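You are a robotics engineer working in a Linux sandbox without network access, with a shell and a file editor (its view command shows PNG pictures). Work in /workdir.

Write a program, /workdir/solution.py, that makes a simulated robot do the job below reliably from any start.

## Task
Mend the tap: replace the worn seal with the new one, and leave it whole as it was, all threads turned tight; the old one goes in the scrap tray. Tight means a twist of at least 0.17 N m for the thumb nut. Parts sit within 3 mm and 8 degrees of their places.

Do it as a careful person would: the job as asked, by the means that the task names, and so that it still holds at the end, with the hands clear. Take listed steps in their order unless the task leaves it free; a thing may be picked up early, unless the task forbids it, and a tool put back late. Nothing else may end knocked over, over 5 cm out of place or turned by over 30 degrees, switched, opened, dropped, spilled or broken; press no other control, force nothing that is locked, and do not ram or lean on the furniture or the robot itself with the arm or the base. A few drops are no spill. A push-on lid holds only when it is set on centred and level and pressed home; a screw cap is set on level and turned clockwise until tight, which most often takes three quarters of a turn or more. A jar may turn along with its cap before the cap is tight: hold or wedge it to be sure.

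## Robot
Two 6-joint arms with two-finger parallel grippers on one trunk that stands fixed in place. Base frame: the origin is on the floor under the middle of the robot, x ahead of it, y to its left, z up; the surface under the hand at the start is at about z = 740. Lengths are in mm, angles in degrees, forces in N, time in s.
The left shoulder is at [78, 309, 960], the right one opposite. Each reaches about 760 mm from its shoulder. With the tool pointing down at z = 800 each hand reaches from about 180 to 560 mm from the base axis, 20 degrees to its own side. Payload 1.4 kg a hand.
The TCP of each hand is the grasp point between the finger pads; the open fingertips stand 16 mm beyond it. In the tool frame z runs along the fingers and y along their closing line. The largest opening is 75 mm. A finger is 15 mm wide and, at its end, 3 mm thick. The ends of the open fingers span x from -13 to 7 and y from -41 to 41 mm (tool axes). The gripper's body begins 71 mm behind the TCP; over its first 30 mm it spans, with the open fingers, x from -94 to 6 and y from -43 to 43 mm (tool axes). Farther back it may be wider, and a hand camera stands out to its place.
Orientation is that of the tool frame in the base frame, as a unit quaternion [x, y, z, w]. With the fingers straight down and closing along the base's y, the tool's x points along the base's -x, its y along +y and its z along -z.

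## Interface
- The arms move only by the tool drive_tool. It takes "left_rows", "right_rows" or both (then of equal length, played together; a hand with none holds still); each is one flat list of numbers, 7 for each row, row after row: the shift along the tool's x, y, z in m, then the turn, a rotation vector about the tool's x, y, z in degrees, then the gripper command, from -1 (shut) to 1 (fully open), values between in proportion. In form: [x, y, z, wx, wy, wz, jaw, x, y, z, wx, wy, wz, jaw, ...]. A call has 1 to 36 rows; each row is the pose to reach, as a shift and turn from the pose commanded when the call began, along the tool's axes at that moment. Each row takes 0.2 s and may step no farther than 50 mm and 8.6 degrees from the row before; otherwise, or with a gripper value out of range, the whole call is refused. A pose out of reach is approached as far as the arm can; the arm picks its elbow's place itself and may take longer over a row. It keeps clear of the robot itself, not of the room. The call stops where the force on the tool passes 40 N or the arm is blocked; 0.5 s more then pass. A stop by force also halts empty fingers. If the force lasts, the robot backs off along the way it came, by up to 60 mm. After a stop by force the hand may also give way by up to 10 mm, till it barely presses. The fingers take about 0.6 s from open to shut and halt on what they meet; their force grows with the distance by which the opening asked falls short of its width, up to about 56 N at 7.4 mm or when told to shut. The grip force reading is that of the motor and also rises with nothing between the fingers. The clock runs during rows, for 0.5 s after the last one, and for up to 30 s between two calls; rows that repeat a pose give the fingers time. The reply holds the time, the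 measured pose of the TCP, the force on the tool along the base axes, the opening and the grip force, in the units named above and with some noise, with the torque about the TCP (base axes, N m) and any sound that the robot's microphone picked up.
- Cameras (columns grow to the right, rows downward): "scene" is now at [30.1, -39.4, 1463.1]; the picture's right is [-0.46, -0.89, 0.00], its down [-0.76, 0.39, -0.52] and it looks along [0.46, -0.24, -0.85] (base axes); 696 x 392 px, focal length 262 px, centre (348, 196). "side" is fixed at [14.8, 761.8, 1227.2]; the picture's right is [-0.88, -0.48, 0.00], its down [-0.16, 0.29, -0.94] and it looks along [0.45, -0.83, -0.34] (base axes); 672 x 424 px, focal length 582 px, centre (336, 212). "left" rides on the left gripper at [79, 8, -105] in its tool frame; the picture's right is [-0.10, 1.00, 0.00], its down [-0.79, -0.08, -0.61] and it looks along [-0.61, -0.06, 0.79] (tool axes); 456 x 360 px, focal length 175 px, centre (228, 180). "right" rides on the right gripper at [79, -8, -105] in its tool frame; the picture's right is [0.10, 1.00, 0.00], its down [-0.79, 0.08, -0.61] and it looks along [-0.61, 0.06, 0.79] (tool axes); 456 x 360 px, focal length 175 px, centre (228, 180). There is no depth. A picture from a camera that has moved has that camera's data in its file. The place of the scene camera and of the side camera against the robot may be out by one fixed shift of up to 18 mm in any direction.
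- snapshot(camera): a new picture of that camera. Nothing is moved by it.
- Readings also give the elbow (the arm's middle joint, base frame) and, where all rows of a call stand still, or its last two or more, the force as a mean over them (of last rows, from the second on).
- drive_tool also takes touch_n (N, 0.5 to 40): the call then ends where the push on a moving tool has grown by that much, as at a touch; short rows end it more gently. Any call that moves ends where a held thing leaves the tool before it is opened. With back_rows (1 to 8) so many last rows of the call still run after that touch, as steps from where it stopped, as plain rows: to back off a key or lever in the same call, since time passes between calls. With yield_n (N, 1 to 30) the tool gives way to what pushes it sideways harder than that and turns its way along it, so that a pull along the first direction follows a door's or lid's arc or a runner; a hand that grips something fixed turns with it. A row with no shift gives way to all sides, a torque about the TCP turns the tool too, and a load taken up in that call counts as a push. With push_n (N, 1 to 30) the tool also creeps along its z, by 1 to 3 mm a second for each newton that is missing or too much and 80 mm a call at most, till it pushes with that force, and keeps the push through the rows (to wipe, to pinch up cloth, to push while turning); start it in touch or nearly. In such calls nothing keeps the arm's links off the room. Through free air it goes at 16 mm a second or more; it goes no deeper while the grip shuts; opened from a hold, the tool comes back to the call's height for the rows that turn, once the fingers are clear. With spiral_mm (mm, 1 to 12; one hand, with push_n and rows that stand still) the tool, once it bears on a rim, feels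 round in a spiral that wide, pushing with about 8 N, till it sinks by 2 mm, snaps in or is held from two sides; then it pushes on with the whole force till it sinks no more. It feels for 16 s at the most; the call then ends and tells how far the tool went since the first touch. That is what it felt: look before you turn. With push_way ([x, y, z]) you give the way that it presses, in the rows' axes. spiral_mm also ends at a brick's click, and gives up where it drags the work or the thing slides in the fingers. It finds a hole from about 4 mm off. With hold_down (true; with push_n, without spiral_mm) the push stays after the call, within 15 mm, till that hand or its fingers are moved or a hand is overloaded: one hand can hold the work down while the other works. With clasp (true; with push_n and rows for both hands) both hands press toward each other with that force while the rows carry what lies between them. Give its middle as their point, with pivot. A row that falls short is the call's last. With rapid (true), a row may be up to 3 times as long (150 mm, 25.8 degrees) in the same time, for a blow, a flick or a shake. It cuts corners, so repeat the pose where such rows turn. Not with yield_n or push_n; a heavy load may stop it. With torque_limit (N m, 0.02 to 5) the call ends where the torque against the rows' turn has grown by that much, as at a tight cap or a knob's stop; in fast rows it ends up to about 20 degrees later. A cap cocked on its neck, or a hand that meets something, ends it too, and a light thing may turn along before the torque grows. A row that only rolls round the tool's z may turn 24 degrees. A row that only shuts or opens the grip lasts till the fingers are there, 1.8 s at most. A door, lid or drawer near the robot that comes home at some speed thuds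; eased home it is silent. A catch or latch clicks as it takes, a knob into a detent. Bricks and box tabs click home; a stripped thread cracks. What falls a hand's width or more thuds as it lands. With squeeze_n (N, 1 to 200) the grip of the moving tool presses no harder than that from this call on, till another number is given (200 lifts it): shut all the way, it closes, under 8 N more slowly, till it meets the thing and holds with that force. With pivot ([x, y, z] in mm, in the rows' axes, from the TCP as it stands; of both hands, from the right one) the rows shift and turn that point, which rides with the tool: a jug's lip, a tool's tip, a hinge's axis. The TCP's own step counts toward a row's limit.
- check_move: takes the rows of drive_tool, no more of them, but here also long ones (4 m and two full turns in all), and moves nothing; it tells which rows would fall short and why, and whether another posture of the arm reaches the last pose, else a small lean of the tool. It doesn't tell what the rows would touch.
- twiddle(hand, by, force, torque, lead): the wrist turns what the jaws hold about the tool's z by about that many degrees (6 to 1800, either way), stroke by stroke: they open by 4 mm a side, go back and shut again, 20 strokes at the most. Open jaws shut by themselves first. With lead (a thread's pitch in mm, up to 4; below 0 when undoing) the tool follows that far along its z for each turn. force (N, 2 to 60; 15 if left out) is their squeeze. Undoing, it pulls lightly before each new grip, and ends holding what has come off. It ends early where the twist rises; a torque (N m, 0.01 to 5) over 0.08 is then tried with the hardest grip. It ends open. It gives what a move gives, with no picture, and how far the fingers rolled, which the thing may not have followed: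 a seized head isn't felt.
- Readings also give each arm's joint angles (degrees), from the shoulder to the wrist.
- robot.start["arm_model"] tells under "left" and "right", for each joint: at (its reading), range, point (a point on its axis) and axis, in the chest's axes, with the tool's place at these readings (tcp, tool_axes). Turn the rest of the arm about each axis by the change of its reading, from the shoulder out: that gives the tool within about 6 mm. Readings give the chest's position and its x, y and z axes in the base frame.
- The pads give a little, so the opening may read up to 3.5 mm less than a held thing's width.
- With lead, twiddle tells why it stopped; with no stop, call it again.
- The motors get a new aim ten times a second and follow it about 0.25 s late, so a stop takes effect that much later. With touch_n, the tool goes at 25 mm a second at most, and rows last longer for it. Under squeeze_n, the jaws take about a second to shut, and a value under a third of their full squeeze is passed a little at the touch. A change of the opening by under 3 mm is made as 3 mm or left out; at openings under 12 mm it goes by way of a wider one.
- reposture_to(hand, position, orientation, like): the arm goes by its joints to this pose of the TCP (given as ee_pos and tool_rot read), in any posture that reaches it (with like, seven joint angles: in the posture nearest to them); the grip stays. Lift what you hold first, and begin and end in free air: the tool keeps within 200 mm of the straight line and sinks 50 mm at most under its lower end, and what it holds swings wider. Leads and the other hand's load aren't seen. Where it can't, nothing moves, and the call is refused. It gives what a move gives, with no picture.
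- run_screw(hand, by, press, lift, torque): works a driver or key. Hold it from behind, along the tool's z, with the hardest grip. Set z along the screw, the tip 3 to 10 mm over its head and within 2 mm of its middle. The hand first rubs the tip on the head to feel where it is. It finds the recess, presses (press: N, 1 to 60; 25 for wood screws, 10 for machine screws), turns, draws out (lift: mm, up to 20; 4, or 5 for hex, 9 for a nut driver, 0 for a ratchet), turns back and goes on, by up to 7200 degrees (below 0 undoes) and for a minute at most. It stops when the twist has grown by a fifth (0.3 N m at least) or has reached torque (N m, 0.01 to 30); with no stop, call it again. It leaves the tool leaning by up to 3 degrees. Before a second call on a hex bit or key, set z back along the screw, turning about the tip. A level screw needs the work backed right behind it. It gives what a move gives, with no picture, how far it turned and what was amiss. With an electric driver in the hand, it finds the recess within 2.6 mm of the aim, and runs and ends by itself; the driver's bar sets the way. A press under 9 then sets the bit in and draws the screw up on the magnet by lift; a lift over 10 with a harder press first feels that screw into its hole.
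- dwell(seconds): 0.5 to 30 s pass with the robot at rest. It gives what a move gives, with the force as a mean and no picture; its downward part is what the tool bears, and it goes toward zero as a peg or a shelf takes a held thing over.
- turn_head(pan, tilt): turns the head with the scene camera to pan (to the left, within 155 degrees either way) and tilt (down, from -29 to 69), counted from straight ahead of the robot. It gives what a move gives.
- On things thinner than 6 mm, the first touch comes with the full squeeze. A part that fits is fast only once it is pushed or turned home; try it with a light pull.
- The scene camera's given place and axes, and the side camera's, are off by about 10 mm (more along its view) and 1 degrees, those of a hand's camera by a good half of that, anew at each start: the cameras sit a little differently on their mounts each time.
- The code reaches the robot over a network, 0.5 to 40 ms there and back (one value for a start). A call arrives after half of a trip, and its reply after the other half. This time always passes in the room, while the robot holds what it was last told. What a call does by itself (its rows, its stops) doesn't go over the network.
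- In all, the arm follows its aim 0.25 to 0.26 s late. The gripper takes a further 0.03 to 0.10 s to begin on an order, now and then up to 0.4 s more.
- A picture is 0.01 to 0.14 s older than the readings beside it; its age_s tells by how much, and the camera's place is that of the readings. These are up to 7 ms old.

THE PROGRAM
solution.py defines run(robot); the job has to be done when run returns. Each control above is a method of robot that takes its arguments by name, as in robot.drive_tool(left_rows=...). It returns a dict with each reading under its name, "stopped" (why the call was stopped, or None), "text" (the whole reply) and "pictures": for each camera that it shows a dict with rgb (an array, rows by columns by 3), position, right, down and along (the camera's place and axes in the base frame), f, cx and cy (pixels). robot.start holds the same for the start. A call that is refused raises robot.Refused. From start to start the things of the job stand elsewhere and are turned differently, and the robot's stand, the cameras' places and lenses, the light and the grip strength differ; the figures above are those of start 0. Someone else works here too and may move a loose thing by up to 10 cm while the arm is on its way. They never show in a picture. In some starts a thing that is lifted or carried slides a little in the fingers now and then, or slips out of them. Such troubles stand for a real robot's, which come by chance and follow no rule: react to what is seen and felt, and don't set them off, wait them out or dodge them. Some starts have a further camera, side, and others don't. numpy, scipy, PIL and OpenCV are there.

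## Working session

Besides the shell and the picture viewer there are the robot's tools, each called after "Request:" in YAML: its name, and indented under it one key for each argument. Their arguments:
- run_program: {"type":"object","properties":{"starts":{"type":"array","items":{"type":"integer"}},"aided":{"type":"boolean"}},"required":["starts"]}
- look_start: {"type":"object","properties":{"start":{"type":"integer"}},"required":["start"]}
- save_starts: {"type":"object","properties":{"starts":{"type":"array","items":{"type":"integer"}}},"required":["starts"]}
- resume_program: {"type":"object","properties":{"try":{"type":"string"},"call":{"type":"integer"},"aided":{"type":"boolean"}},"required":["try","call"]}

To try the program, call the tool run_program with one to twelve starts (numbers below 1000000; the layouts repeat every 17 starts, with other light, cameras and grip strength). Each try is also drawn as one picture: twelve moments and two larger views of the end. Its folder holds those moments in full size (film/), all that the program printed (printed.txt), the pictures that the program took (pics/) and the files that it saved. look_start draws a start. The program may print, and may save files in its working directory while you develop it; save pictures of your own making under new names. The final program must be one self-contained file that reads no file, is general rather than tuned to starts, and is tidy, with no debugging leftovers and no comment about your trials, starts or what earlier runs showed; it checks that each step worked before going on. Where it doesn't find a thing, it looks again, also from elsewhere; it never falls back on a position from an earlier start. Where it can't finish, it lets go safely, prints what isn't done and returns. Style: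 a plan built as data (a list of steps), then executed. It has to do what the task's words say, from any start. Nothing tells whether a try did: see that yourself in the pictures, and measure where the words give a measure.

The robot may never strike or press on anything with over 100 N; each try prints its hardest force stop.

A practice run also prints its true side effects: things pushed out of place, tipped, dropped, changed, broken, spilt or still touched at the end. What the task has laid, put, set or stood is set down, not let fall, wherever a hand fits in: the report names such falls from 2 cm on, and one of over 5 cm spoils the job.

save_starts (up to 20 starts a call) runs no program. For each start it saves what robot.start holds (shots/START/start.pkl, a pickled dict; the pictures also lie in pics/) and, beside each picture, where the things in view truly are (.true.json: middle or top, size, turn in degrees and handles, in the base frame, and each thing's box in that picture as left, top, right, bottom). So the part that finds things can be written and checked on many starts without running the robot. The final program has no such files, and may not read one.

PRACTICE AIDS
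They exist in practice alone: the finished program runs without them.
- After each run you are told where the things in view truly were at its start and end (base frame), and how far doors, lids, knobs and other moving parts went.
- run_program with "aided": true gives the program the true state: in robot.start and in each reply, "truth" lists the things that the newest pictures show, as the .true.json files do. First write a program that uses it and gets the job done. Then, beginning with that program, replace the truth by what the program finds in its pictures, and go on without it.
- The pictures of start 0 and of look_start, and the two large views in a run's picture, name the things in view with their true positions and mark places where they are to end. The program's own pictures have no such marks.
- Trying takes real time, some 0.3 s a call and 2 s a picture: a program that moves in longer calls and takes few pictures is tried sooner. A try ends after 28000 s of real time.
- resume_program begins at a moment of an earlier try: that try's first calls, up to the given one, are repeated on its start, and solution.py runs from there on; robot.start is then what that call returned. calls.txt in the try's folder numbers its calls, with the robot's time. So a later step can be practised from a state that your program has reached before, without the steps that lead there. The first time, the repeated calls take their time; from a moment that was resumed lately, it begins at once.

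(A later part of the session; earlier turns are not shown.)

```bash
cd /workdir && cmp solution.py final_030.py && wc -l src/* && cat src/f_hands.py
```

```text
  117 src/a_geo.py
  180 src/b_shapes.py
  215 src/c_vision.py
  285 src/d_arm.py
  276 src/e_rig.py
  494 src/f_hands.py
  436 src/g_job.py
 2003 total
# ---------------------------------------------------------------- finding, taking and putting

BENCH = 752.0  # about the height of the board's top, which is then measured
TRUNK = (205.0, 885.0)  # a hand's camera stays ahead of this x of the base frame, or above this z
TALLEST = 58.0  # no loose part is taller; a hand stays above this till it has seen what lies below
HEADROOM = 16.0  # how far above everything a hand travels
CARRY = 118.0  # the height at which a part clears the studs
EASE = [(65, BENT), (100, 50), (100, STRAIGHT)]  # how far a hand may be turned aside, and the least bend of its elbow
SWINGS = np.array([0, 15, -15, 30, -30, 45, -45, 60, -60, 75, -75])
LEANS = [np.eye(3), *(rot((*way, 0)) for lean in (11, 22) for way in disc(lean, n=6))]


class Hands(Rig):
    """Finding, taking, carrying and setting down."""

    def __init__(self, robot):
        super().__init__(robot)
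        self.lost = {}  # the parts that are missing, and where they last were

    # ---- finding

    def overview(self):
        """A picture of the head camera past the resting hands, and the board's pose in that camera's frame."""
        for arm in self.arms:
            self.rest(arm)
        for pan, tilt in (0, 50), (15, 42), (-15, 58):
            self.robot.turn_head(pan=pan, tilt=tilt)
            pic = self.snapshot('scene')
            rows, columns = np.nonzero((greenness(pic.image) > 0.25) & (pic.image[..., 1] > 1.1 * pic.image[..., 2]))
            rays = pic.ray(np.c_[columns, rows]) @ pic.read[:3, :3].T
            P = pic.read[:2, 3] + rays[:, :2] * (BENCH - pic.read[2, 3]) / np.minimum(rays[:, 2:], -0.01)
            P = P[(P[:, 0] > 100) & (norm(P) < 1000)]
            if len(P) > 3000:
                P = P[(np.abs(P - np.median(P, 0)) < (220, 520)).all(1)]
                view = inv(pic.read) @ flat(*np.percentile(P, (1, 99), 0).mean(0), BENCH)
                fit = Fit(pic, BOARD, view, spread_of([20, 30, 12, 1, 1, 3], view))
                if fit.score > 0.5:
                    return pic, fit.T
        raise Trouble('the board is not in sight')

    def find(self, part, pic, view, rests=None):
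        """Look in a picture for a part; gives whether it is there."""
        score, T = self.search(part, pic, view, rests)
        if score < 0.52:
            return False
        part.put(T @ flat(0, 0, 0, 180 * (part.kind.turns == 180 and abs(yaw_of(T)) > 90)), None)
        return True

    def find_tap(self):
        """Find the board and the stand with the head camera; gives its picture and the board's pose in it."""
        pic, view = self.overview()
        if not self.find(self.stand, pic, view):
            raise Trouble('the tap is not in sight')
        board, stand = pic.read @ view, self.stand.pose
        self.believe(np.r_[self.state[:12], board[:3, 3], yaw_of(board), stand[:2, 3], yaw_of(stand)])
        self.spread = np.diag(np.square(FIRST_DOUBTS))
        return pic, view

    def find_fallen(self, part, pic, view):
        """Look whether a part has fallen into the tap or into the tray."""
        places = [(self.stand, raised(part.home, z), (0.5, 0.5, 3)) for z in (0, 7) if part.home is not None]
        places += [(self.tray, flat(0, 0, TRAY_FLOOR), (12, 15, 1))] * bool(part.kind.tint)
        before = part.holder, part.place
        for holder, place, doubt in (place for place in places if place[0].place is not None):
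            part.holder, part.place = holder, place
            T, score = self.locate(part, pic, view, part.pose, np.diag(np.square([*doubt, 0.2, 0.2, 0.2])))
            if score > 0.72 and tinted(pic, part.kind, view @ T):
                part.put(flat(*T[:3, 3], yaw_of(T)), holder)
                return True
        part.holder, part.place = before
        return False

    def lose(self, part):
        """Note that a part is missing; till it is found, the hands keep clear of its place in the tap."""
        self.lost.setdefault(part, None if part.place is None else part.pose[:3, 3])
        part.holder, part.place = None, None
        if part.home is not None:
            part.holder, part.place = self.stand, flat(*part.home[:2, 3], part.entry)

    def sites(self, part):
        """Where to look for a missing part: where it last was, where the head sees it, then all over the board."""
        if self.lost[part] is not None:
            yield self.lost[part]
        score, T = self.search(part, *self.overview(), part.kind.rests)
        if score > 0.5:
            yield T[:3, 3]
        yield from np.array([(x, y, 0) for x in (-80, 70) for y in (270, 130, 0, -130, -270)], float)

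    def peer(self, site, swing=0, hiding=()):
        """Hold a hand over a site, so that these parts do not hide it; gives a picture and the board's pose in it.

        Gives None if no hand can do that.
        """
        T, relief = pose(site), Relief(self.others(), 12, TALLEST)
        for arm in sorted(self.arms, key=lambda arm: norm(arm.offset(T))):
            jaw = None if self.load_of(arm) else WIDEST
            for tilt in (5, 20, 35):
                hand = hand_pose(site, arm.heading(T) + swing, tilt)
                hand = raised(hand, HEADROOM - relief.room(apply(hand, self.cloud(arm, jaw))))
                view = arm.mount @ inv(hand)
                seen = unhidden(apply(view, [site]), [(part.solids, view @ part.pose) for part in hiding], 4)
                if seen.all() and arm.bend(hand) > STRAIGHT:
                    self.travel(arm, hand, jaw)
                    pic = self.look(arm)
                    self.scan(pic, self.view(arm))
                    return pic, self.view(arm)
        return None

    def identify(self, part, first):
        """Tell how a part lies from a first sight of it and up to three more; gives whether it is there."""
        top = apply(part.pose, part.kind.points.mean(0))[:2].tolist() + [part.top]
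        more = (self.peer(np.array(top), swing, self.others(part)) for swing in (40, -40, 0, 80, -80))
        sights = [first, *itertools.islice(filter(None, more), 3)]
        finds = [self.search(part, *sight, [rest]) for sight in sights for rest in part.kind.rests]
        return self.agree(part, sights, [T for score, T in finds if score > 0.35], 0.5)

    def find_on_stand(self, part):
        """Look from three sides whether a part that does not stand out from the stand lies on top of it."""
        self.lose(part)
        if not part.kind.ledges or self.lost[part] is None or norm(self.lost[part][:2]) > 110:
            return False
        site, guesses = raised(self.stand.pose, part.kind.ledges[0][0])[:3, 3], []
        sights = list(filter(None, (self.peer(site, swing) for swing in (0, 40, -40))))
        for (pic, view), (z, reach) in itertools.product(sights, part.kind.ledges):
            poses = [self.stand.pose @ flat(0, 0, z, yaw) for yaw in range(0, part.kind.turns or 1, 10)]
            matches = [sweep(pic, part.solids, view, T, reach, self.things(view, part)) for T in poses]
            guesses.append(max(matches, key=lambda match: match[0])[1])
        return self.agree(part, sights, guesses, 0.62)

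    def agree(self, part, sights, guesses, least):
        """Put a part at the guess that suits all the sights best, if one has the least merit; gives whether so.

        A large part of the tap that fits badly may be leaning on something.
        """
        kind, rated = part.kind, [self.rate(part, sights, guess) for guess in guesses]
        merit, best = max(rated, key=lambda rating: rating[0], default=(0, None))
        if rated and kind.tint is None and part.home is not None and merit < 0.8:
            site = np.r_[apply(best, kind.points.mean(0))[:2], kind.span(best)[0]]
            for guess in [kind.lying(site, lean @ best[:3, :3]) for lean in LEANS]:
                rating, T = self.rate(part, sights, self.fuse(part, sights, guess))
                if rating - 0.06 > merit:
                    merit, best = rating - 0.06, T
        if merit > least:
            part.put(best, None)
        return merit > least

    def rate(self, part, sights, guess):
        """How well a guess suits several sights of a part, and the guess set right sideways."""
        spread = np.diag(np.square([1.5, 1.5, 0.5, 0.2, 0.2, 2]))
        fits = [self.locate(part, *sight, guess, spread) for sight in sights]
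        return (np.mean([score - norm(gap(T, guess)[:3]) / 50 for T, score in fits]),
                nudge(guess, np.median([gap(T, guess) for T, _ in fits], 0) * (1, 1, 0, 0, 0, 1)))

    def fuse(self, part, sights, T):
        """Fit a part to several sights at once, with its height and its lean free."""
        for share in 1.0, 0.6, 0.3:
            spread = np.diag(np.square(share * np.array([3, 3, 3, 4, 4, 3])))
            gain, pull = np.linalg.inv(spread), np.zeros(6)
            for pic, view in sights:
                fit = Fit(pic, part.solids, view @ T, both(view) @ spread @ both(view).T, self.things(view, part))
                weight = both(view).T @ fit.gain @ both(view)
                gain, pull = gain + weight, pull + weight @ gap(inv(view) @ fit.T, T)
            T = nudge(T, np.linalg.solve(gain, pull))
        return T

    def seek(self, part):
        """Look for a missing part till a hand has seen it from near."""
        for count, sight in enumerate(filter(None, map(self.peer, self.sites(part)))):
            if (self.find_fallen(part, *sight)
                    or self.find(part, *sight, part.kind.rests) and self.identify(part, sight)
                    or count == 0 and self.find_on_stand(part)):
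                del self.lost[part]
                part.stray = True
                return
            self.lose(part)
        raise Trouble(f'the {part.name} is nowhere to be seen')

    def scan(self, pic, view):
        """Find again what someone has moved, if a picture shows a thing where none should be."""
        blots, spread = self.blots(pic, view), np.diag(np.square([1.5, 1.5, 0.5, 0.2, 0.2, 1.5]))
        for part in self.others(self.stand):
            least = min(0.25 * part.kind.size + 150, 700)
            odd = any(norm(blot.point(10) - part.pose[:3, 3]) < 150 and blot.area > least for blot in blots)
            if part.holder is None and odd and self.locate(part, pic, view, part.pose, spread)[1] < 0.7:
                score, T = self.search(part, pic, view)
                if score > 0.75 and norm(gap(T, part.pose)[:2]) > 8:
                    part.put(T, None)

    def observe(self, part, arm, doubt):
        """Look at a part that is not in the hand; gives how far it is from where it was believed to be."""
        before, pic = part.pose, self.look(arm)
        if pic.score < 0.45:
            raise Lost(self.stand)
        self.scan(pic, self.view(arm))
        doubt, height = (0.3 + part.kind.play, 1.5) if part.holder is self.stand else (doubt, 0.5)
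        turn = doubt if part.kind.turns or part.tipped else 0.01
        spread = np.diag(np.square([doubt, doubt, height, 0.2, 0.2, turn]))
        T, score = self.locate(part, pic, self.view(arm), part.pose, spread)
        if score < 0.8 and doubt > 2:
            near = self.locate(part, pic, self.view(arm), part.pose, np.minimum(spread, 2))
            T, score = max((T, score), near, key=lambda fit: fit[1])
        if score >= (0.5 if part.holder is None else 0.4):
            part.put(nudge(part.pose, gap(T, part.pose) * (1, 1, 1, 0, 0, 1)), part.holder)
        elif part.holder is not self.stand:
            raise Lost(part)
        return norm(gap(part.pose, before) * (1, 1, 0, 1, 1, bool(part.kind.turns)))

    def confirm(self, part, arm):
        """Check that a part is seen in its place in the tap, better than anywhere near; measure its height."""
        pic, view = self.look(arm), self.view(arm)
        doubt = 0.3 + part.kind.play
        spread = np.diag(np.square([doubt, doubt, 1.5, 0.2, 0.2, doubt]))
        T, score = self.locate(part, pic, view, part.pose, spread)
        rival = sweep(pic, part.solids, view, part.pose, 25, self.things(view, part))[1]
        rival, challenge = self.locate(part, pic, view, rival, spread + np.diag([2, 2, 0, 2, 2, 0]))
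        if score < 0.5 or norm(gap(rival, part.pose)[:2]) > 5 and challenge > score:
            raise Lost(part)
        part.put(nudge(part.pose, gap(T, part.pose) * (1, 1, 1, 0, 0, 1)), self.stand)

    def inspect(self, part, z=None):
        """See how a part lies in the fingers; z is its height, where it rests on something. Gives the picture.

        In the tap it is only sought near by, since the edges of its seat could be taken for its own.
        """
        arm = part.holder
        self.check_hold(part)
        pic, fits = self.look(arm), []
        for doubt, cost in [(0.3 if z is None else 1.5, 0), (2.5, 0.05), (6.0, 0.1)][:2 if self.engaged(part) else 3]:
            spread = spread_of([doubt, 0.6, doubt, 0.6, 1.5 * doubt + 0.3, 0.6], arm.pose)
            spread[5, 5] += doubt ** 2 if part.kind.turns else 0
            lever = np.eye(6)
            lever[:3, 3:] = np.radians(np.cross(np.eye(3), part.pose[:3, 3] - arm.pose[:3, 3])).T
            spread, guess = lever @ spread @ lever.T, part.pose
            if z is not None:
                gain = spread[2] / (spread[2, 2] + 0.1)
                guess, spread = nudge(guess, gain * (z - guess[2, 3])), spread - np.outer(gain, spread[2])
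            T, score = self.locate(part, pic, self.view(arm), guess, spread)
            fits.append((score - cost, T))
            if score > 0.8:
                break
        score, T = max(fits, key=lambda fit: fit[0])
        if score > 0.55:
            part.put(T, arm)
        return pic

    def check_hold(self, part):
        if not part.gripped:
            raise Lost(part)

    # ---- planning

    def holds(self, part, goals, tilts):
        """The ways to take a part where it is, the easiest first: an arm, and its hand's pose in the part's frame."""
        T, kind, options = part.pose, part.kind, []
        for arm in filter(goals.get, goals):
            ahead, far = arm.heading(T) - yaw_of(T), max(norm(arm.offset(T)), norm(arm.offset(goals[arm][0])))
            for yaw, tilt in itertools.product(kind.sides or ahead + SWINGS, tilts):
                effort = abs(tilt - 20) / 10 + abs(wrapped(yaw - ahead)) / 40 + far / 40
                options.append((effort, arm, kind.hold(yaw, tilt)))
        options.sort(key=lambda option: option[0])
        for margin in (6, 2):
            relief, cloud = Relief(self.others(part), margin), hand_cloud(kind.gape)
            yield from ((arm, hold) for _, arm, hold in options if self.workable(arm, T, hold, relief, cloud))

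    def workable(self, arm, T, hold, relief, cloud, ease=EASE[-1]):
        """Whether the open hand has room round a part at T, and reaches it there and well above it."""
        hand, rise = T @ hold, min(CARRY + 14 - T[2, 3], TALLEST + HEADROOM)
        x, _, z = apply(self.board @ hand, CAMERA)
        return (abs(wrapped(yaw_of(hand) - arm.heading(hand))) < ease[0] and (x > TRUNK[0] or z > TRUNK[1])
                and relief.room(apply(hand, cloud)) > 0.5
                and arm.bend(hand) > ease[1] and arm.bend(raised(hand, rise)) > STRAIGHT)

    def spots(self, part, near, margin=18):
        """Places on the board that leave a margin round a part, the best first."""
        tight, wide = Relief(self.others(part), margin), Relief(self.others(part), 40)
        options = []
        for x, y in itertools.product(range(-90, 91, 15), range(-315, 316, 15)):
            for yaw in (0, 90, -90) if part.kind.turns else (0,):
                P = apply(flat(x, y, 0, yaw), part.kind.points[::4])
                if (np.abs(P[:, :2]) + margin < (130, 350)).all() and tight.under(P).max() <= 0:
                    crowding = 120 * np.mean(wide.under(P) > 0)
                    options.append((norm(np.subtract((x, y), near)) + crowding + abs(yaw) / 3, (x, y, 0, yaw)))
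        return [flat(*spot) for _, spot in sorted(options)]

    def fitting(self, part, arm, hold, goals, relief, ease=EASE[-1], yaws=None):
        """The first of the goals at which a part in this hold can be put; a round part is turned to suit the hand."""
        cloud = hand_cloud(part.kind.gape)
        for goal in goals:
            turns = np.array(yaws or arm.heading(goal) + SWINGS) - yaw_of(goal @ hold)
            for turn in [0] if part.kind.turns else turns:
                turned = nudge(goal, np.r_[0, 0, 0, turn * UP])
                if self.workable(arm, turned, hold, relief, cloud, ease):
                    return turned
        return None

    def plan(self, part, goals, tilts=range(10, 41, 5), yaws=None, ignore=None):
        """An arm, a hold and a goal for moving a part, or None; goals holds the poses to choose from for each arm."""
        relief = Relief(self.others(part, ignore), 6)
        holds = list(itertools.islice(self.holds(part, goals, tilts), 40))
        for ease, (arm, hold) in itertools.product(EASE, holds):
            if arm.bend(part.pose @ hold) > ease[1]:
                goal = self.fitting(part, arm, hold, goals[arm], relief, ease, yaws)
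                if goal is not None:
                    return arm, hold, goal
        return None

    def plan_righting(self, part):
        """An arm, a hold and a goal that turn a fallen part toward its feet as far as a hand can, or None.

        If the fingers have no room for that, the part is taken by its faces and laid in the open.
        """
        T, kind, options, tilts = part.pose, part.kind, [], np.linspace(-38, 38, 7)
        relief, tight, cloud = Relief(self.others(part), 6), Relief(self.others(part), 2), hand_cloud(kind.gape)
        rests, yaws = norm(np.array(kind.rests)), np.degrees(np.arctan2(T[1, 2], T[0, 2])) + np.arange(0, 360, 22.5)
        for arm in self.arms:
            places = self.turning_places(part, arm, relief, cloud)
            for yaw, first, back, up in itertools.product(yaws, tilts, (0, 2.5), {0, kind.spare}):
                hold = kind.hold(yaw, first, T, up) @ pose((0, 0, -back))
                skew, near = abs(hold[2, 1]), min(solid.distance(apply(hold, cloud)).min() for solid in part.solids)
                if not 0.46 < skew < 0.98 and near > 1 and self.workable(arm, T, hold, tight, cloud):
                    cramped = relief.room(apply(T @ hold, cloud)) < 0.5
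                    for last in tilts:
                        turned = hand_pose(UPRIGHT, 0, last) @ inv(hold)
                        off = np.abs(rests - lean_of(turned))
                        strain = back + up + (abs(first - 15) + abs(last - 15)) / 8 + 60 * cramped
                        effort = rests[off.argmin()] + off.min() / 3 + 250 * skew + strain
                        options += [(effort, arm, hold, turned, places)] * int(off.min() < kind.topple)
        for _, arm, hold, turned, places in sorted(options, key=lambda option: option[0]):
            for place in places:
                goal = kind.lying(place[:3, 3], (place @ turned)[:3, :3])
                if self.workable(arm, goal, hold, relief, cloud):
                    return arm, hold, goal
        return None

    def turning_places(self, part, arm, relief, cloud):
        """Free places with a heading for the hand, first those at which it can tilt farthest for another turn."""
        places = [flat(*spot[:3, 3], arm.heading(spot) + swing)
                  for spot in self.spots(part, (-80, arm.sign * 200))[:60:5] for swing in (0, 45, -45, 88, -88)]
        holds = [hand_pose((0, 0, 14), 0, tilt) for tilt in (-38, -25, 25, 38)]
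        return sorted(places, key=lambda place: -sum(self.workable(arm, place, hold, relief, cloud) for hold in holds))

    # ---- moving

    def load_of(self, arm):
        return next((part for part in self.parts.values() if part.holder is arm), None)

    def cloud(self, arm, jaw=None):
        """Points all over a hand and what it holds, in the hand's frame."""
        load = self.load_of(arm)
        hand = hand_cloud(max(arm.opening, jaw or 0))
        return hand if load is None else np.vstack([hand, apply(load.place, load.kind.points)])

    def resting(self, arm):
        """Where a hand waits, in the base frame."""
        return hand_pose((290, arm.sign * 380, 970), 0, 10)

    def rest(self, arm):
        if norm(gap(self.board @ arm.pose, self.resting(arm))[:3]) > 50:
            self.cross(arm, inv(self.board) @ self.resting(arm))

    def travel(self, arm, goal, jaw=None):
        """Send the other hand out of the way, and go to a pose."""
        self.rest(self.right if arm is self.left else self.left)
        self.cross(arm, goal, jaw)

    def hover(self, arm, goal, jaw=None):
        """Travel to a pose, or to so far above it that no loose part can be in the way."""
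        lowest = apply(goal, self.cloud(arm, jaw))[:, 2].min()
        self.travel(arm, raised(goal, max(0, TALLEST + HEADROOM - lowest)), jaw)

    def cross(self, arm, goal, jaw=None):
        """Go up, across and down to a pose, high enough to clear all that stands on the board."""
        if arm.stale:
            self.withdraw(arm)
        if norm(gap(goal, arm.pose)) < 15:
            return arm.move(goal, step=8, jaw=jaw)
        relief, cloud = Relief(self.others(self.load_of(arm)), 12, TALLEST), self.cloud(arm, jaw)
        up, down = [arm.q], [arm.must_reach(goal)]
        for z in np.arange(min(arm.pose[2, 3], goal[2, 3]), 280, 10):
            up, down = up + arm.climb(up[-1], z)[1:], down + arm.climb(down[-1], z)[1:]
            across = glide(up[-1], down[-1])
            if all(relief.room(apply(arm.pose_at(q), cloud)) > HEADROOM - 1 for q in across):
                arm.follow(up[1:])
                arm.follow(across, down[-2::-1], jaw=jaw)
                arm.trusted = arm.trail.copy()
                return
        raise Trouble(f'the {arm.side} hand finds no free way')

    def crowded(self, part, points):
        """Whether something loose, other than the part, stands where these points are."""
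        return Relief(self.others(part, self.stand, *self.mounted()), 0).room(points) < -4

    def take(self, part, arm, hold):
        """Take hold of a part and lift it free; gives False, with nothing touched, if things are found moved."""
        def over(clear):
            return raised(part.pose @ hold, part.top + clear - (part.pose @ hold)[2, 3])

        kind, (width, middle) = part.kind, part.kind.girth(hold)
        self.hover(arm, over(28), kind.gape)
        if self.observe(part, arm, 6) > 15 or self.crowded(part, apply(part.pose @ hold, hand_cloud(kind.gape))):
            return False
        arm.move(over(14), step=10)
        if self.observe(part, arm, 2) > 8:
            return False
        arm.settle(over(14), 2.5, 3)
        arm.move(raised(part.pose @ hold, 4), step=6, free=False)
        if self.observe(part, arm, 2) > 8:
            return False
        arm.settle(arm.above(part.pose @ hold, 4), 1.0, 1.5, tries=6)
        arm.settle(part.pose @ hold, 1.5, 0.9)
        if norm(gap(arm.pose, part.pose @ hold)[:3]) > 4.5:
            raise Trouble(f'the fingers do not get round the {part.name}')
        arm.grip(0, squeeze_n=kind.squeeze)
        if abs(arm.opening - width + 2) > 5:
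            raise Trouble(f'the fingers missed the {part.name}')
        mounted, z = part.holder is self.stand, part.pose[2, 3]
        part.put(part.pose, arm)
        part.place[1, 3] -= apply(part.place, middle)[1]
        self.inspect(part, z)
        self.lift(part, part.entry + 10 if mounted else z + 20)
        return True

    def lift(self, part, z):
        """Draw a held part straight up to a height, pulling harder while it stays."""
        arm = part.holder
        goal = raised(arm.pose, z - part.pose[2, 3])
        for pull in (0, 2, 4, 7, 10, 14, 18, 22):
            arm.load = part.kind.weight + pull
            arm.move(goal, step=4, free=False)
            self.check_hold(part)
            if part.pose[2, 3] > z - 7:
                arm.load = part.kind.weight
                return arm.move(raised(goal, 4), step=4)
            if pull >= part.kind.pull:
                break
        raise Trouble(f'the {part.name} does not come free')

    def release(self, part, holder, z):
        """Let go of a part that rests at the height z, and rise off it."""
        arm, T, top = part.holder, part.pose, part.top
        arm.load = 0.0
        arm.grip(part.kind.gape)
        part.put(flat(*T[:2, 3], z, yaw_of(T)), holder)
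        arm.move(raised(arm.pose, top + 18 - arm.pose[2, 3]), step=8)

    def set_down(self, part, goal, holder=None):
        """Carry a held part to a pose, lower it till it rests and let go."""
        arm = part.holder
        self.inspect(part)
        self.hover(arm, raised(goal, 20) @ inv(part.place))
        self.scan(self.inspect(part), self.view(arm))
        if self.crowded(part, apply(goal @ inv(part.place), self.cloud(arm, part.kind.gape))):
            raise Trouble(f'the place for the {part.name} is taken')
        arm.move(raised(goal, 20) @ inv(part.place), step=12)
        self.inspect(part)
        arm.move(raised(goal, 5) @ inv(part.place), step=5, free=False)
        for arm.load in (0.0, -2.0, -4.0):
            arm.move(raised(goal, -2.5) @ inv(part.place), step=2.5, free=False)
            self.check_hold(part)
            if part.kind.span(part.pose)[0] < part.kind.span(goal)[0] + 2.5:
                break
        else:
            raise Trouble(f'the {part.name} does not come down')
        self.release(part, holder, goal[2, 3])
        if lean_of(goal) < 5:
            self.observe(part, arm, 4)
            part.stray = False
        else:
            self.lose(part)
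            self.seek(part)

    def withdraw(self, arm):
        """Raise a hand clear of the work, with the part that it holds if that is free."""
        part, arm.trail = self.load_of(arm), arm.trusted.copy()
        if part is not None and part.gripped and self.engaged(part):
            try:
                self.lift(part, part.entry + 10)
            except Trouble:
                if part.gripped and self.engaged(part):
                    self.release(part, self.stand, part.pose[2, 3])
        if not self.load_of(arm) and arm.jaw == 0 and arm.opening > 5:
            arm.grip(min(arm.opening + 12, WIDEST))
        arm.load = part.kind.weight if self.load_of(arm) and part.gripped else 0.0
        arm.follow(arm.climb(arm.q, 170)[1:])
        if self.load_of(arm) and not part.gripped:
            self.lose(part)
        if arm.stale:
            arm.reset(arm.forward(arm.drive(arm.q, 0))[0])

    def engaged(self, part):
        """Whether a part is on the studs or in its seat."""
        return norm(gap(part.pose, self.stand.pose @ part.home)[:2]) < 10 and part.pose[2, 3] < part.entry + 3
```

```bash
cd /workdir && cat src/g_job.py
```

```text
# ---------------------------------------------------------------- the job

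PITCH = 1.0
THREAD_START = 99.2  # the height at which a nut begins to grip its thread
NUT_GAPE = 34.0
TWIST = 0.33  # N m; the 0.17 that is asked, and room for the joints' friction in the reading
# Where a part is tried when it does not go on, along and across the hand's heading.
SHIFTS = [(0, 0), (1.2, 0), (-1.2, 0), (0, 0.9), (0, -0.9), (2.3, 0), (-2.3, 0),
          *itertools.product((1.2, -1.2, 2.3, -2.3), (0.9, -0.9))]


class Thread:
    """Turning a nut on its stud, a quarter turn at a stroke, with the hand of that side."""

    def __init__(self, rig, nut):
        self.rig, self.nut = rig, nut
        self.arm = rig.left if nut.home[1, 3] > 0 else rig.right
        self.low, self.high = (-82, 8) if self.arm is rig.left else (-8, 82)
        self.yaw = self.hold = None
        self.bend = np.zeros(6)  # how the joints' reading errors change for each degree of a stroke
        self.idle = []  # the twist read while the nut runs freely

    @property
    def height(self):
        return self.nut.place[2, 3]

    def lean(self, least=28):
        """Lean the hand as its reach needs, and at least so far that it clears the nozzle; gives the tilt."""
        options, yaws = [], np.linspace(self.low, self.high, 3)
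        for tilt in range(least, 53, 2):
            self.hold = self.nut.kind.hold(0, tilt)
            low, high = (self.arm.bend(*(self.hand(yaw, z) for yaw in yaws)) for z in (95, CARRY + 15))
            options += [(max(BENT - low, 0) + 3 * max(tilt - 42, 0), tilt)] * int(high > STRAIGHT)
        if not options:
            raise Trouble(f'the {self.nut.name} is out of reach')
        self.hold = self.nut.kind.hold(0, min(options)[1])
        return min(options)[1]

    def hand(self, yaw, z=None):
        """The hand's pose on the nut, when that is at height z."""
        return self.rig.stand.pose @ flat(*self.nut.home[:2, 3], self.height if z is None else z, yaw) @ self.hold

    def measure(self, doubt=0.7):
        """Look where the hand is, and how high the nut is on its stud; gives how well the nut is seen."""
        rig, nut = self.rig, self.nut
        pic = rig.look(self.arm)
        if pic.score < 0.45:
            raise Lost(rig.stand)
        spread = np.diag(np.square([0.3, 0.3, doubt, 0.1, 0.1, 0.01]))
        T, score = rig.locate(nut, pic, rig.view(self.arm), nut.pose, spread)
        if score > 0.5:
            nut.place = flat(*nut.home[:2, 3], T[2, 3])
        return score

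    def centre(self, yaw):
        """Turn the open fingers to a yaw and bring them evenly round the nut."""
        if yaw != self.yaw:
            self.turn(yaw, NUT_GAPE)
        self.measure()
        self.arm.settle(self.hand(yaw), 1.5, 1.5, 4)
        if norm(gap(self.arm.pose, self.hand(yaw))[:3]) > 4.5:
            raise Trouble(f'the fingers do not get round the {self.nut.name}')

    def approach(self, first, last):
        """Bring the open fingers round the nut, and learn the arm's errors along a stroke."""
        self.lean()
        self.yaw = last
        self.rig.travel(self.arm, raised(self.hand(last), 28), NUT_GAPE)
        if self.measure(2.0) < 0.4 and self.measure(4.0) < 0.4:
            raise Lost(self.nut)
        self.arm.settle(raised(self.hand(last), 22), 2.0, 4)
        self.arm.move(self.hand(last), step=6, free=False)
        self.centre(last)
        error = self.arm.error.copy()
        self.centre(first)
        self.bend = (self.arm.error - error) / (first - last)

    def turn(self, yaw, jaw, **options):
        """Set the fingers, then turn the hand about the stud to a yaw; shut fingers aim a little low."""
        arm, path = self.arm, [self.arm.q]
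        for step in np.linspace(self.yaw, yaw, int(abs(yaw - self.yaw) / 11.3) + 2)[1:]:
            q = arm.must_reach(raised(self.hand(step), -1.0 * (jaw == 0)), path[-1])
            path.append(q - self.bend * (step - self.yaw))
        arm.follow(path[1:], jaw=jaw, free=jaw > 0, rapid=True, **options)
        self.rig.state[arm.errors] += self.bend * (yaw - self.yaw)
        self.yaw = yaw

    def stroke(self, first, last, squeeze):
        """Turn the nut, taking a new grip unless the hand is at the first yaw."""
        if self.yaw != first:
            self.turn(first, NUT_GAPE)
            if not self.arm.settle(self.hand(first), 2.2, 1.8, 6, tries=4):
                self.centre(first)
        self.turn(last, 0, squeeze_n=squeeze)
        if self.arm.opening < self.nut.kind.width - 6:
            raise Trouble(f'the fingers missed the {self.nut.name}')
        self.nut.place[2, 3] = np.clip(self.height + PITCH * (last - first) / 360, self.nut.home[2, 3], THREAD_START)

    def pull(self):
        """Pull lightly at the nut; gives whether it came off."""
        arm, before = self.arm, self.arm.pose
        for arm.load in (0.4, 2.5, 5.0):
            arm.move(raised(before, 14), step=5, free=False)
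            if gap(arm.pose, before)[2] > 8:
                self.nut.put(arm.pose @ inv(before) @ self.nut.pose, arm)
                arm.load = self.nut.kind.weight
                return True
        arm.load = 0.0
        arm.move(raised(before, -1), step=5, free=False)
        return False

    def undo(self):
        """Turn the nut off; it ends in the fingers."""
        self.approach(self.low, self.high)
        for count in range(1, 45):
            self.stroke(self.low, self.high, 200)
            lifted = gap(self.arm.pose, self.hand(self.high))[2] > 3.5
            if (lifted or self.height > THREAD_START - 0.1) and self.pull():
                return
            if count % 7 == 0:
                self.centre(self.low)
        raise Trouble(f'the {self.nut.name} does not come off')

    def start(self):
        """Give a held nut, which has just been set on its stud, its first turn."""
        nut, arm = self.nut, self.arm
        hold = inv(nut.place)
        self.hold, self.yaw = flat(0, 0, 0, -yaw_of(hold)) @ hold, self.high
        arm.load = 0.0
        nut.place, nut.holder = flat(*nut.home[:2, 3], THREAD_START), self.rig.stand
        self.stroke(self.high, self.low, nut.kind.squeeze)
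        self.lean()
        self.centre(self.high)

    def run_down(self):
        """Run the nut down with a light grip, which slips once it is seated."""
        home = self.nut.home[2, 3]
        for count in range(1, 50):
            self.stroke(self.high, self.low, 25)
            self.idle.append(self.arm.torque[2])
            stiff = self.idle[-1] > np.median(self.idle) + 0.11
            if count % 7 == 0 or self.height < home + (1.6 if stiff else 0.1):
                self.centre(self.high)
                if self.height < home + (1.6 if stiff else 0.5):
                    return
        raise Trouble(f'the {self.nut.name} does not run down')

    def tighten(self):
        """Turn the nut with the hardest grip, a little at a time, till the twist is there; gives that twist."""
        for _ in range(10):
            for yaw in np.arange(self.high - 7.5, self.low - 1, -7.5):
                self.turn(yaw, 0, squeeze_n=200)
                twist = self.arm.torque[2] - np.median(self.idle)
                if twist > TWIST:
                    return twist
            self.centre(self.high)
        raise Trouble(f'the {self.nut.name} does not get tight')

    def leave(self):
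        """Let go, check that the nut is down on the flange, and rise off it."""
        self.arm.grip(NUT_GAPE)
        self.measure()
        self.arm.move(raised(self.arm.pose, 35), step=8)
        if self.height > self.nut.home[2, 3] + 2:
            raise Trouble(f'the {self.nut.name} is not down on the flange')


class Mender(Hands):
    """The steps of the job. Each may be begun again after trouble, and goes on from what is known by then."""

    def __init__(self, robot):
        super().__init__(robot)
        self.threads = {part: Thread(self, part) for part in self.parts.values() if part.kind is KINDS['nut']}

    def parking(self, part, anywhere=False):
        """For each arm, the best places to put a part aside, or else a choice from all over the board."""
        x, y = part.kind.parking
        spots = {arm: self.spots(part, (x, y * arm.sign), 6 if anywhere else 18) for arm in self.arms}
        return {arm: some[::len(some) // 80 + 1] if anywhere else some[:25] for arm, some in spots.items()}

    def put_aside(self, part):
        """Set a held part on a free place of the board, on its feet if the hold allows it."""
        arm, spots = part.holder, self.parking(part)[part.holder]
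        spots += [part.kind.lying(spot[:3, 3], part.pose[:3, :3]) for spot in spots]
        goal = self.fitting(part, arm, inv(part.place), spots, Relief(self.others(part), 6, -6))
        if goal is None:
            raise Trouble(f'there is no room for the {part.name}')
        self.set_down(part, goal)

    def fetch(self, part, goals, **options):
        """Take a part in such a way that it can be put at one of the goals; gives that goal, or None.

        A part that has fallen over is first stood up again.
        """
        for _ in range(7):
            tipped = part.tipped
            plan = self.plan_righting(part) if tipped else self.plan(part, goals(), **options)
            if plan is None:
                return None
            if self.take(part, *plan[:2]):
                if not tipped:
                    return plan[2]
                self.set_down(part, plan[2])
        raise Lost(part)

    def stow(self, part):
        """Move a part to one of the best free places, or else to any; gives whether there is a way."""
        for anywhere in False, True:
            goal = self.fetch(part, lambda: self.parking(part, anywhere))
            if goal is not None:
                self.set_down(part, goal)
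                return True
        return False

    def bring(self, part, goals, **options):
        """Fetch a part for its goal; where no hand can do that, it is first put where one can."""
        goal = self.fetch(part, goals, **options)
        if goal is None:
            place, holder, stops = part.place, part.holder, []
            for spot in self.spots(part, (-80, -self.board[1, 3]))[:60:3]:
                part.put(spot, None)
                stops += [spot] * (len(stops) < 5 and self.plan(part, goals(), **options) is not None)
            part.place, part.holder = place, holder
            stop = self.fetch(part, lambda: dict.fromkeys(self.arms, stops))
            if stop is not None:
                self.set_down(part, stop)
                goal = self.fetch(part, goals, **options)
        if goal is None:
            raise Trouble(f'the {part.name} is out of reach')
        return goal

    def insert(self, part, goal):
        """Set a held part on the studs or its seat, turned as at the goal; gives the hand's pose for each height."""
        arm, turns = part.holder, part.kind.turns or 1
        yaw = turns * round(yaw_of(inv(self.stand.pose) @ goal) / turns)

        def hand(z):
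            return self.stand.pose @ flat(*part.home[:2, 3], z, yaw) @ inv(part.place)

        self.inspect(part)
        self.travel(arm, hand(part.entry + 14))
        tops = [part.entry + 0.5]
        for shift in SHIFTS:
            aside = pose(rot(yaw_of(arm.pose) * UP)[:, :2] @ shift)
            for _ in range(3):
                self.inspect(part)
                before = arm.pose
                aim = arm.above(aside @ hand(part.entry), 4)
                aimed = arm.settle(aim, 0.7, 2.0, 0.6 if part.kind.turns else 4, part.place[:3, 3], 6, 0)
                if aimed and norm(gap(arm.pose, before)[:3]) < 4:
                    break
            arm.dip(part.pose[2, 3] - part.entry + part.kind.sink + 6.5)
            self.inspect(part)
            if part.pose[2, 3] < np.mean(tops) - part.kind.sink:
                return hand
            tops.append(min(part.pose[2, 3], part.entry + 3))
            arm.move(arm.above(arm.pose, 10), step=4, free=False)
        raise Trouble(f'the {part.name} does not go on')

    def press(self, part, hand):
        """Push a held part home, and harder as long as it is not seen to be there."""
        arm, home, (least, most) = part.holder, part.home[2, 3], part.kind.push
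        arm.move(hand(home + 2), step=3, free=False)
        for force in range(0, most + 1, 3):
            arm.load = -force
            try:
                arm.move(hand(home - 2), step=2, free=False)
            except Stopped:
                break
            if force >= least:
                self.inspect(part)
                if part.pose[2, 3] < home + 1.2:
                    break
        self.check_hold(part)
        if part.pose[2, 3] > home + 8:
            raise Trouble(f'the {part.name} jams')

    def seated(self, part):
        return part.holder is self.stand and part.place[2, 3] < part.home[2, 3] + 1.3 + 2.5 * part.kind.play

    # ---- the steps

    def survey(self, _):
        for arm in self.arms:
            arm.reset(self.resting(arm))
        pic, view = self.find_tap()
        unseen = [part for part in (self.tray, self.parts['new seal']) if not self.find(part, pic, view)]
        for arm in (self.right, self.left):
            self.rest(self.right)
            for place in (-100, arm.sign * 190, 100), (-75, arm.sign * 160, 70), (-60, arm.sign * 220, 70):
                arm.move(hand_pose(place, 0, 10), step=30, turn=8, jaw=WIDEST)
                self.calibrate(arm, self.snapshot(arm.side))
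                self.look(arm)
                if arm.mount_score > 0.85 and place[2] < 100:
                    break
            if arm.mount_score < 0.55:
                raise Trouble(f'the {arm.side} camera does not make out the fingers')
        for part in unseen:
            self.lose(part)
            self.seek(part)

    def unscrew(self, nut):
        if nut.holder is self.stand:
            self.threads[nut].undo()
            self.put_aside(nut)
        self.retrieve(nut)

    def retrieve(self, nut):
        """Put a fallen nut in order if a hand can get at it by now; on the tap it cannot stay."""
        if nut.stray and not self.stow(nut) and nut.pose[2, 3] > 40:
            raise Trouble(f'there is no way to get the {nut.name} off the tap')

    def take_off(self, part):
        if (part.tipped or part.pose[2, 3] > 2.5) and not self.stow(part):
            raise Trouble(f'there is no way to put the {part.name} aside')

    def scrap(self, part):
        if part.holder is not self.tray:
            goal = self.bring(part, lambda: dict.fromkeys(self.arms, [raised(self.tray.pose, TRAY_FLOOR)]),
                              tilts=range(10, 31, 5))
            arm, goal = part.holder, inv(self.tray.pose) @ goal
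            self.hover(arm, raised(self.tray.pose @ goal, 45) @ inv(part.place))
            while self.observe(self.tray, arm, 5) > 15:
                goal = self.fitting(part, arm, inv(part.place), [raised(self.tray.pose, TRAY_FLOOR)],
                                    Relief(self.others(part), 6, -6))
                if goal is None:
                    raise Trouble('the tray has been moved away')
                self.hover(arm, raised(goal, 45) @ inv(part.place))
                goal = inv(self.tray.pose) @ goal
            self.set_down(part, self.tray.pose @ goal, self.tray)

    def mount(self, part):
        if not self.seated(part):
            homes = [part.home @ flat(0, 0, 0, yaw) for yaw in range(0, 360, part.kind.turns or 360)]
            goal = self.bring(part, lambda: dict.fromkeys(self.arms, [self.stand.pose @ home for home in homes]))
            arm, home = part.holder, part.home[2, 3]
            hand = self.insert(part, goal)
            self.press(part, hand)
            part.put(hand(home) @ part.place, arm)
            self.release(part, self.stand, home + 0.7)
            self.confirm(part, arm)
            if not self.seated(part):
                raise Trouble(f'the {part.name} does not go home')
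        part.place[2, 3] = part.home[2, 3]

    def screw(self, nut):
        thread = self.threads[nut]
        if nut.holder is self.stand:
            thread.approach(thread.high, thread.low)
        else:
            goal = self.bring(nut, lambda: {thread.arm: [self.stand.pose @ nut.home]}, tilts=[thread.lean(22)],
                              yaws=[yaw_of(self.stand.pose) + thread.high], ignore=self.parts['flange'])
            self.insert(nut, goal)
            thread.start()
        thread.run_down()
        twist = thread.tighten()
        thread.leave()
        print(f'The {nut.name} is down and tight at {twist:.2f} N m.')

    def stand_clear(self, _):
        for arm in self.arms:
            self.rest(arm)

    # ---- trouble

    def recover(self, trouble, part):
        """Get both hands clear and empty, and look anew for what is lost and for the part that gave trouble."""
        for arm in self.arms:
            self.withdraw(arm)
        if isinstance(trouble, Lost) and trouble.part is self.stand:
            self.find_tap()
        elif isinstance(trouble, Lost) and not trouble.part.gripped:
            self.lose(trouble.part)
        if part is not None and part.holder is None:
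            self.lose(part)
        for lost in list(self.lost):
            self.seek(lost)
        for load in filter(None, map(self.load_of, self.arms)):
            self.put_aside(load)

    def attempt(self, action, name):
        """Do a step of the plan, beginning it again after trouble; gives whether it is done."""
        part, trouble = self.parts.get(name), None
        for _ in range(6):
            try:
                if trouble:
                    self.recover(trouble, part)
                getattr(self, action)(part)
                return True
            except (Trouble, self.robot.Refused) as caught:
                trouble = caught
                print(f'{describe(action, name)}: {trouble}')
        return False

    def give_up(self):
        """Put down what is held and get the hands clear, as far as that can be done."""
        for arm in self.arms:
            try:
                self.withdraw(arm)
                if self.load_of(arm):
                    self.put_aside(self.load_of(arm))
                self.rest(arm)
            except (Trouble, self.robot.Refused) as trouble:
                print(f'clearing the {arm.side} hand: {trouble}')


PLAN = [
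    ('survey', None),
    ('unscrew', 'left nut'),
    ('unscrew', 'right nut'),
    ('take_off', 'flange'),
    ('take_off', 'body'),
    ('scrap', 'worn seal'),
    ('retrieve', 'left nut'),
    ('retrieve', 'right nut'),
    ('mount', 'new seal'),
    ('mount', 'body'),
    ('mount', 'flange'),
    ('screw', 'left nut'),
    ('screw', 'right nut'),
    ('stand_clear', None),
]


def describe(action, name):
    return action.replace('_', ' ') + (f' the {name}' if name else '')


def run(robot):
    mender = Mender(robot)
    for done, step in enumerate(PLAN):
        if not mender.attempt(*step):
            mender.give_up()
            print('Not done: ' + ', '.join(describe(*step) for step in PLAN[done:]))
            return
    print('The tap is mended.')
```

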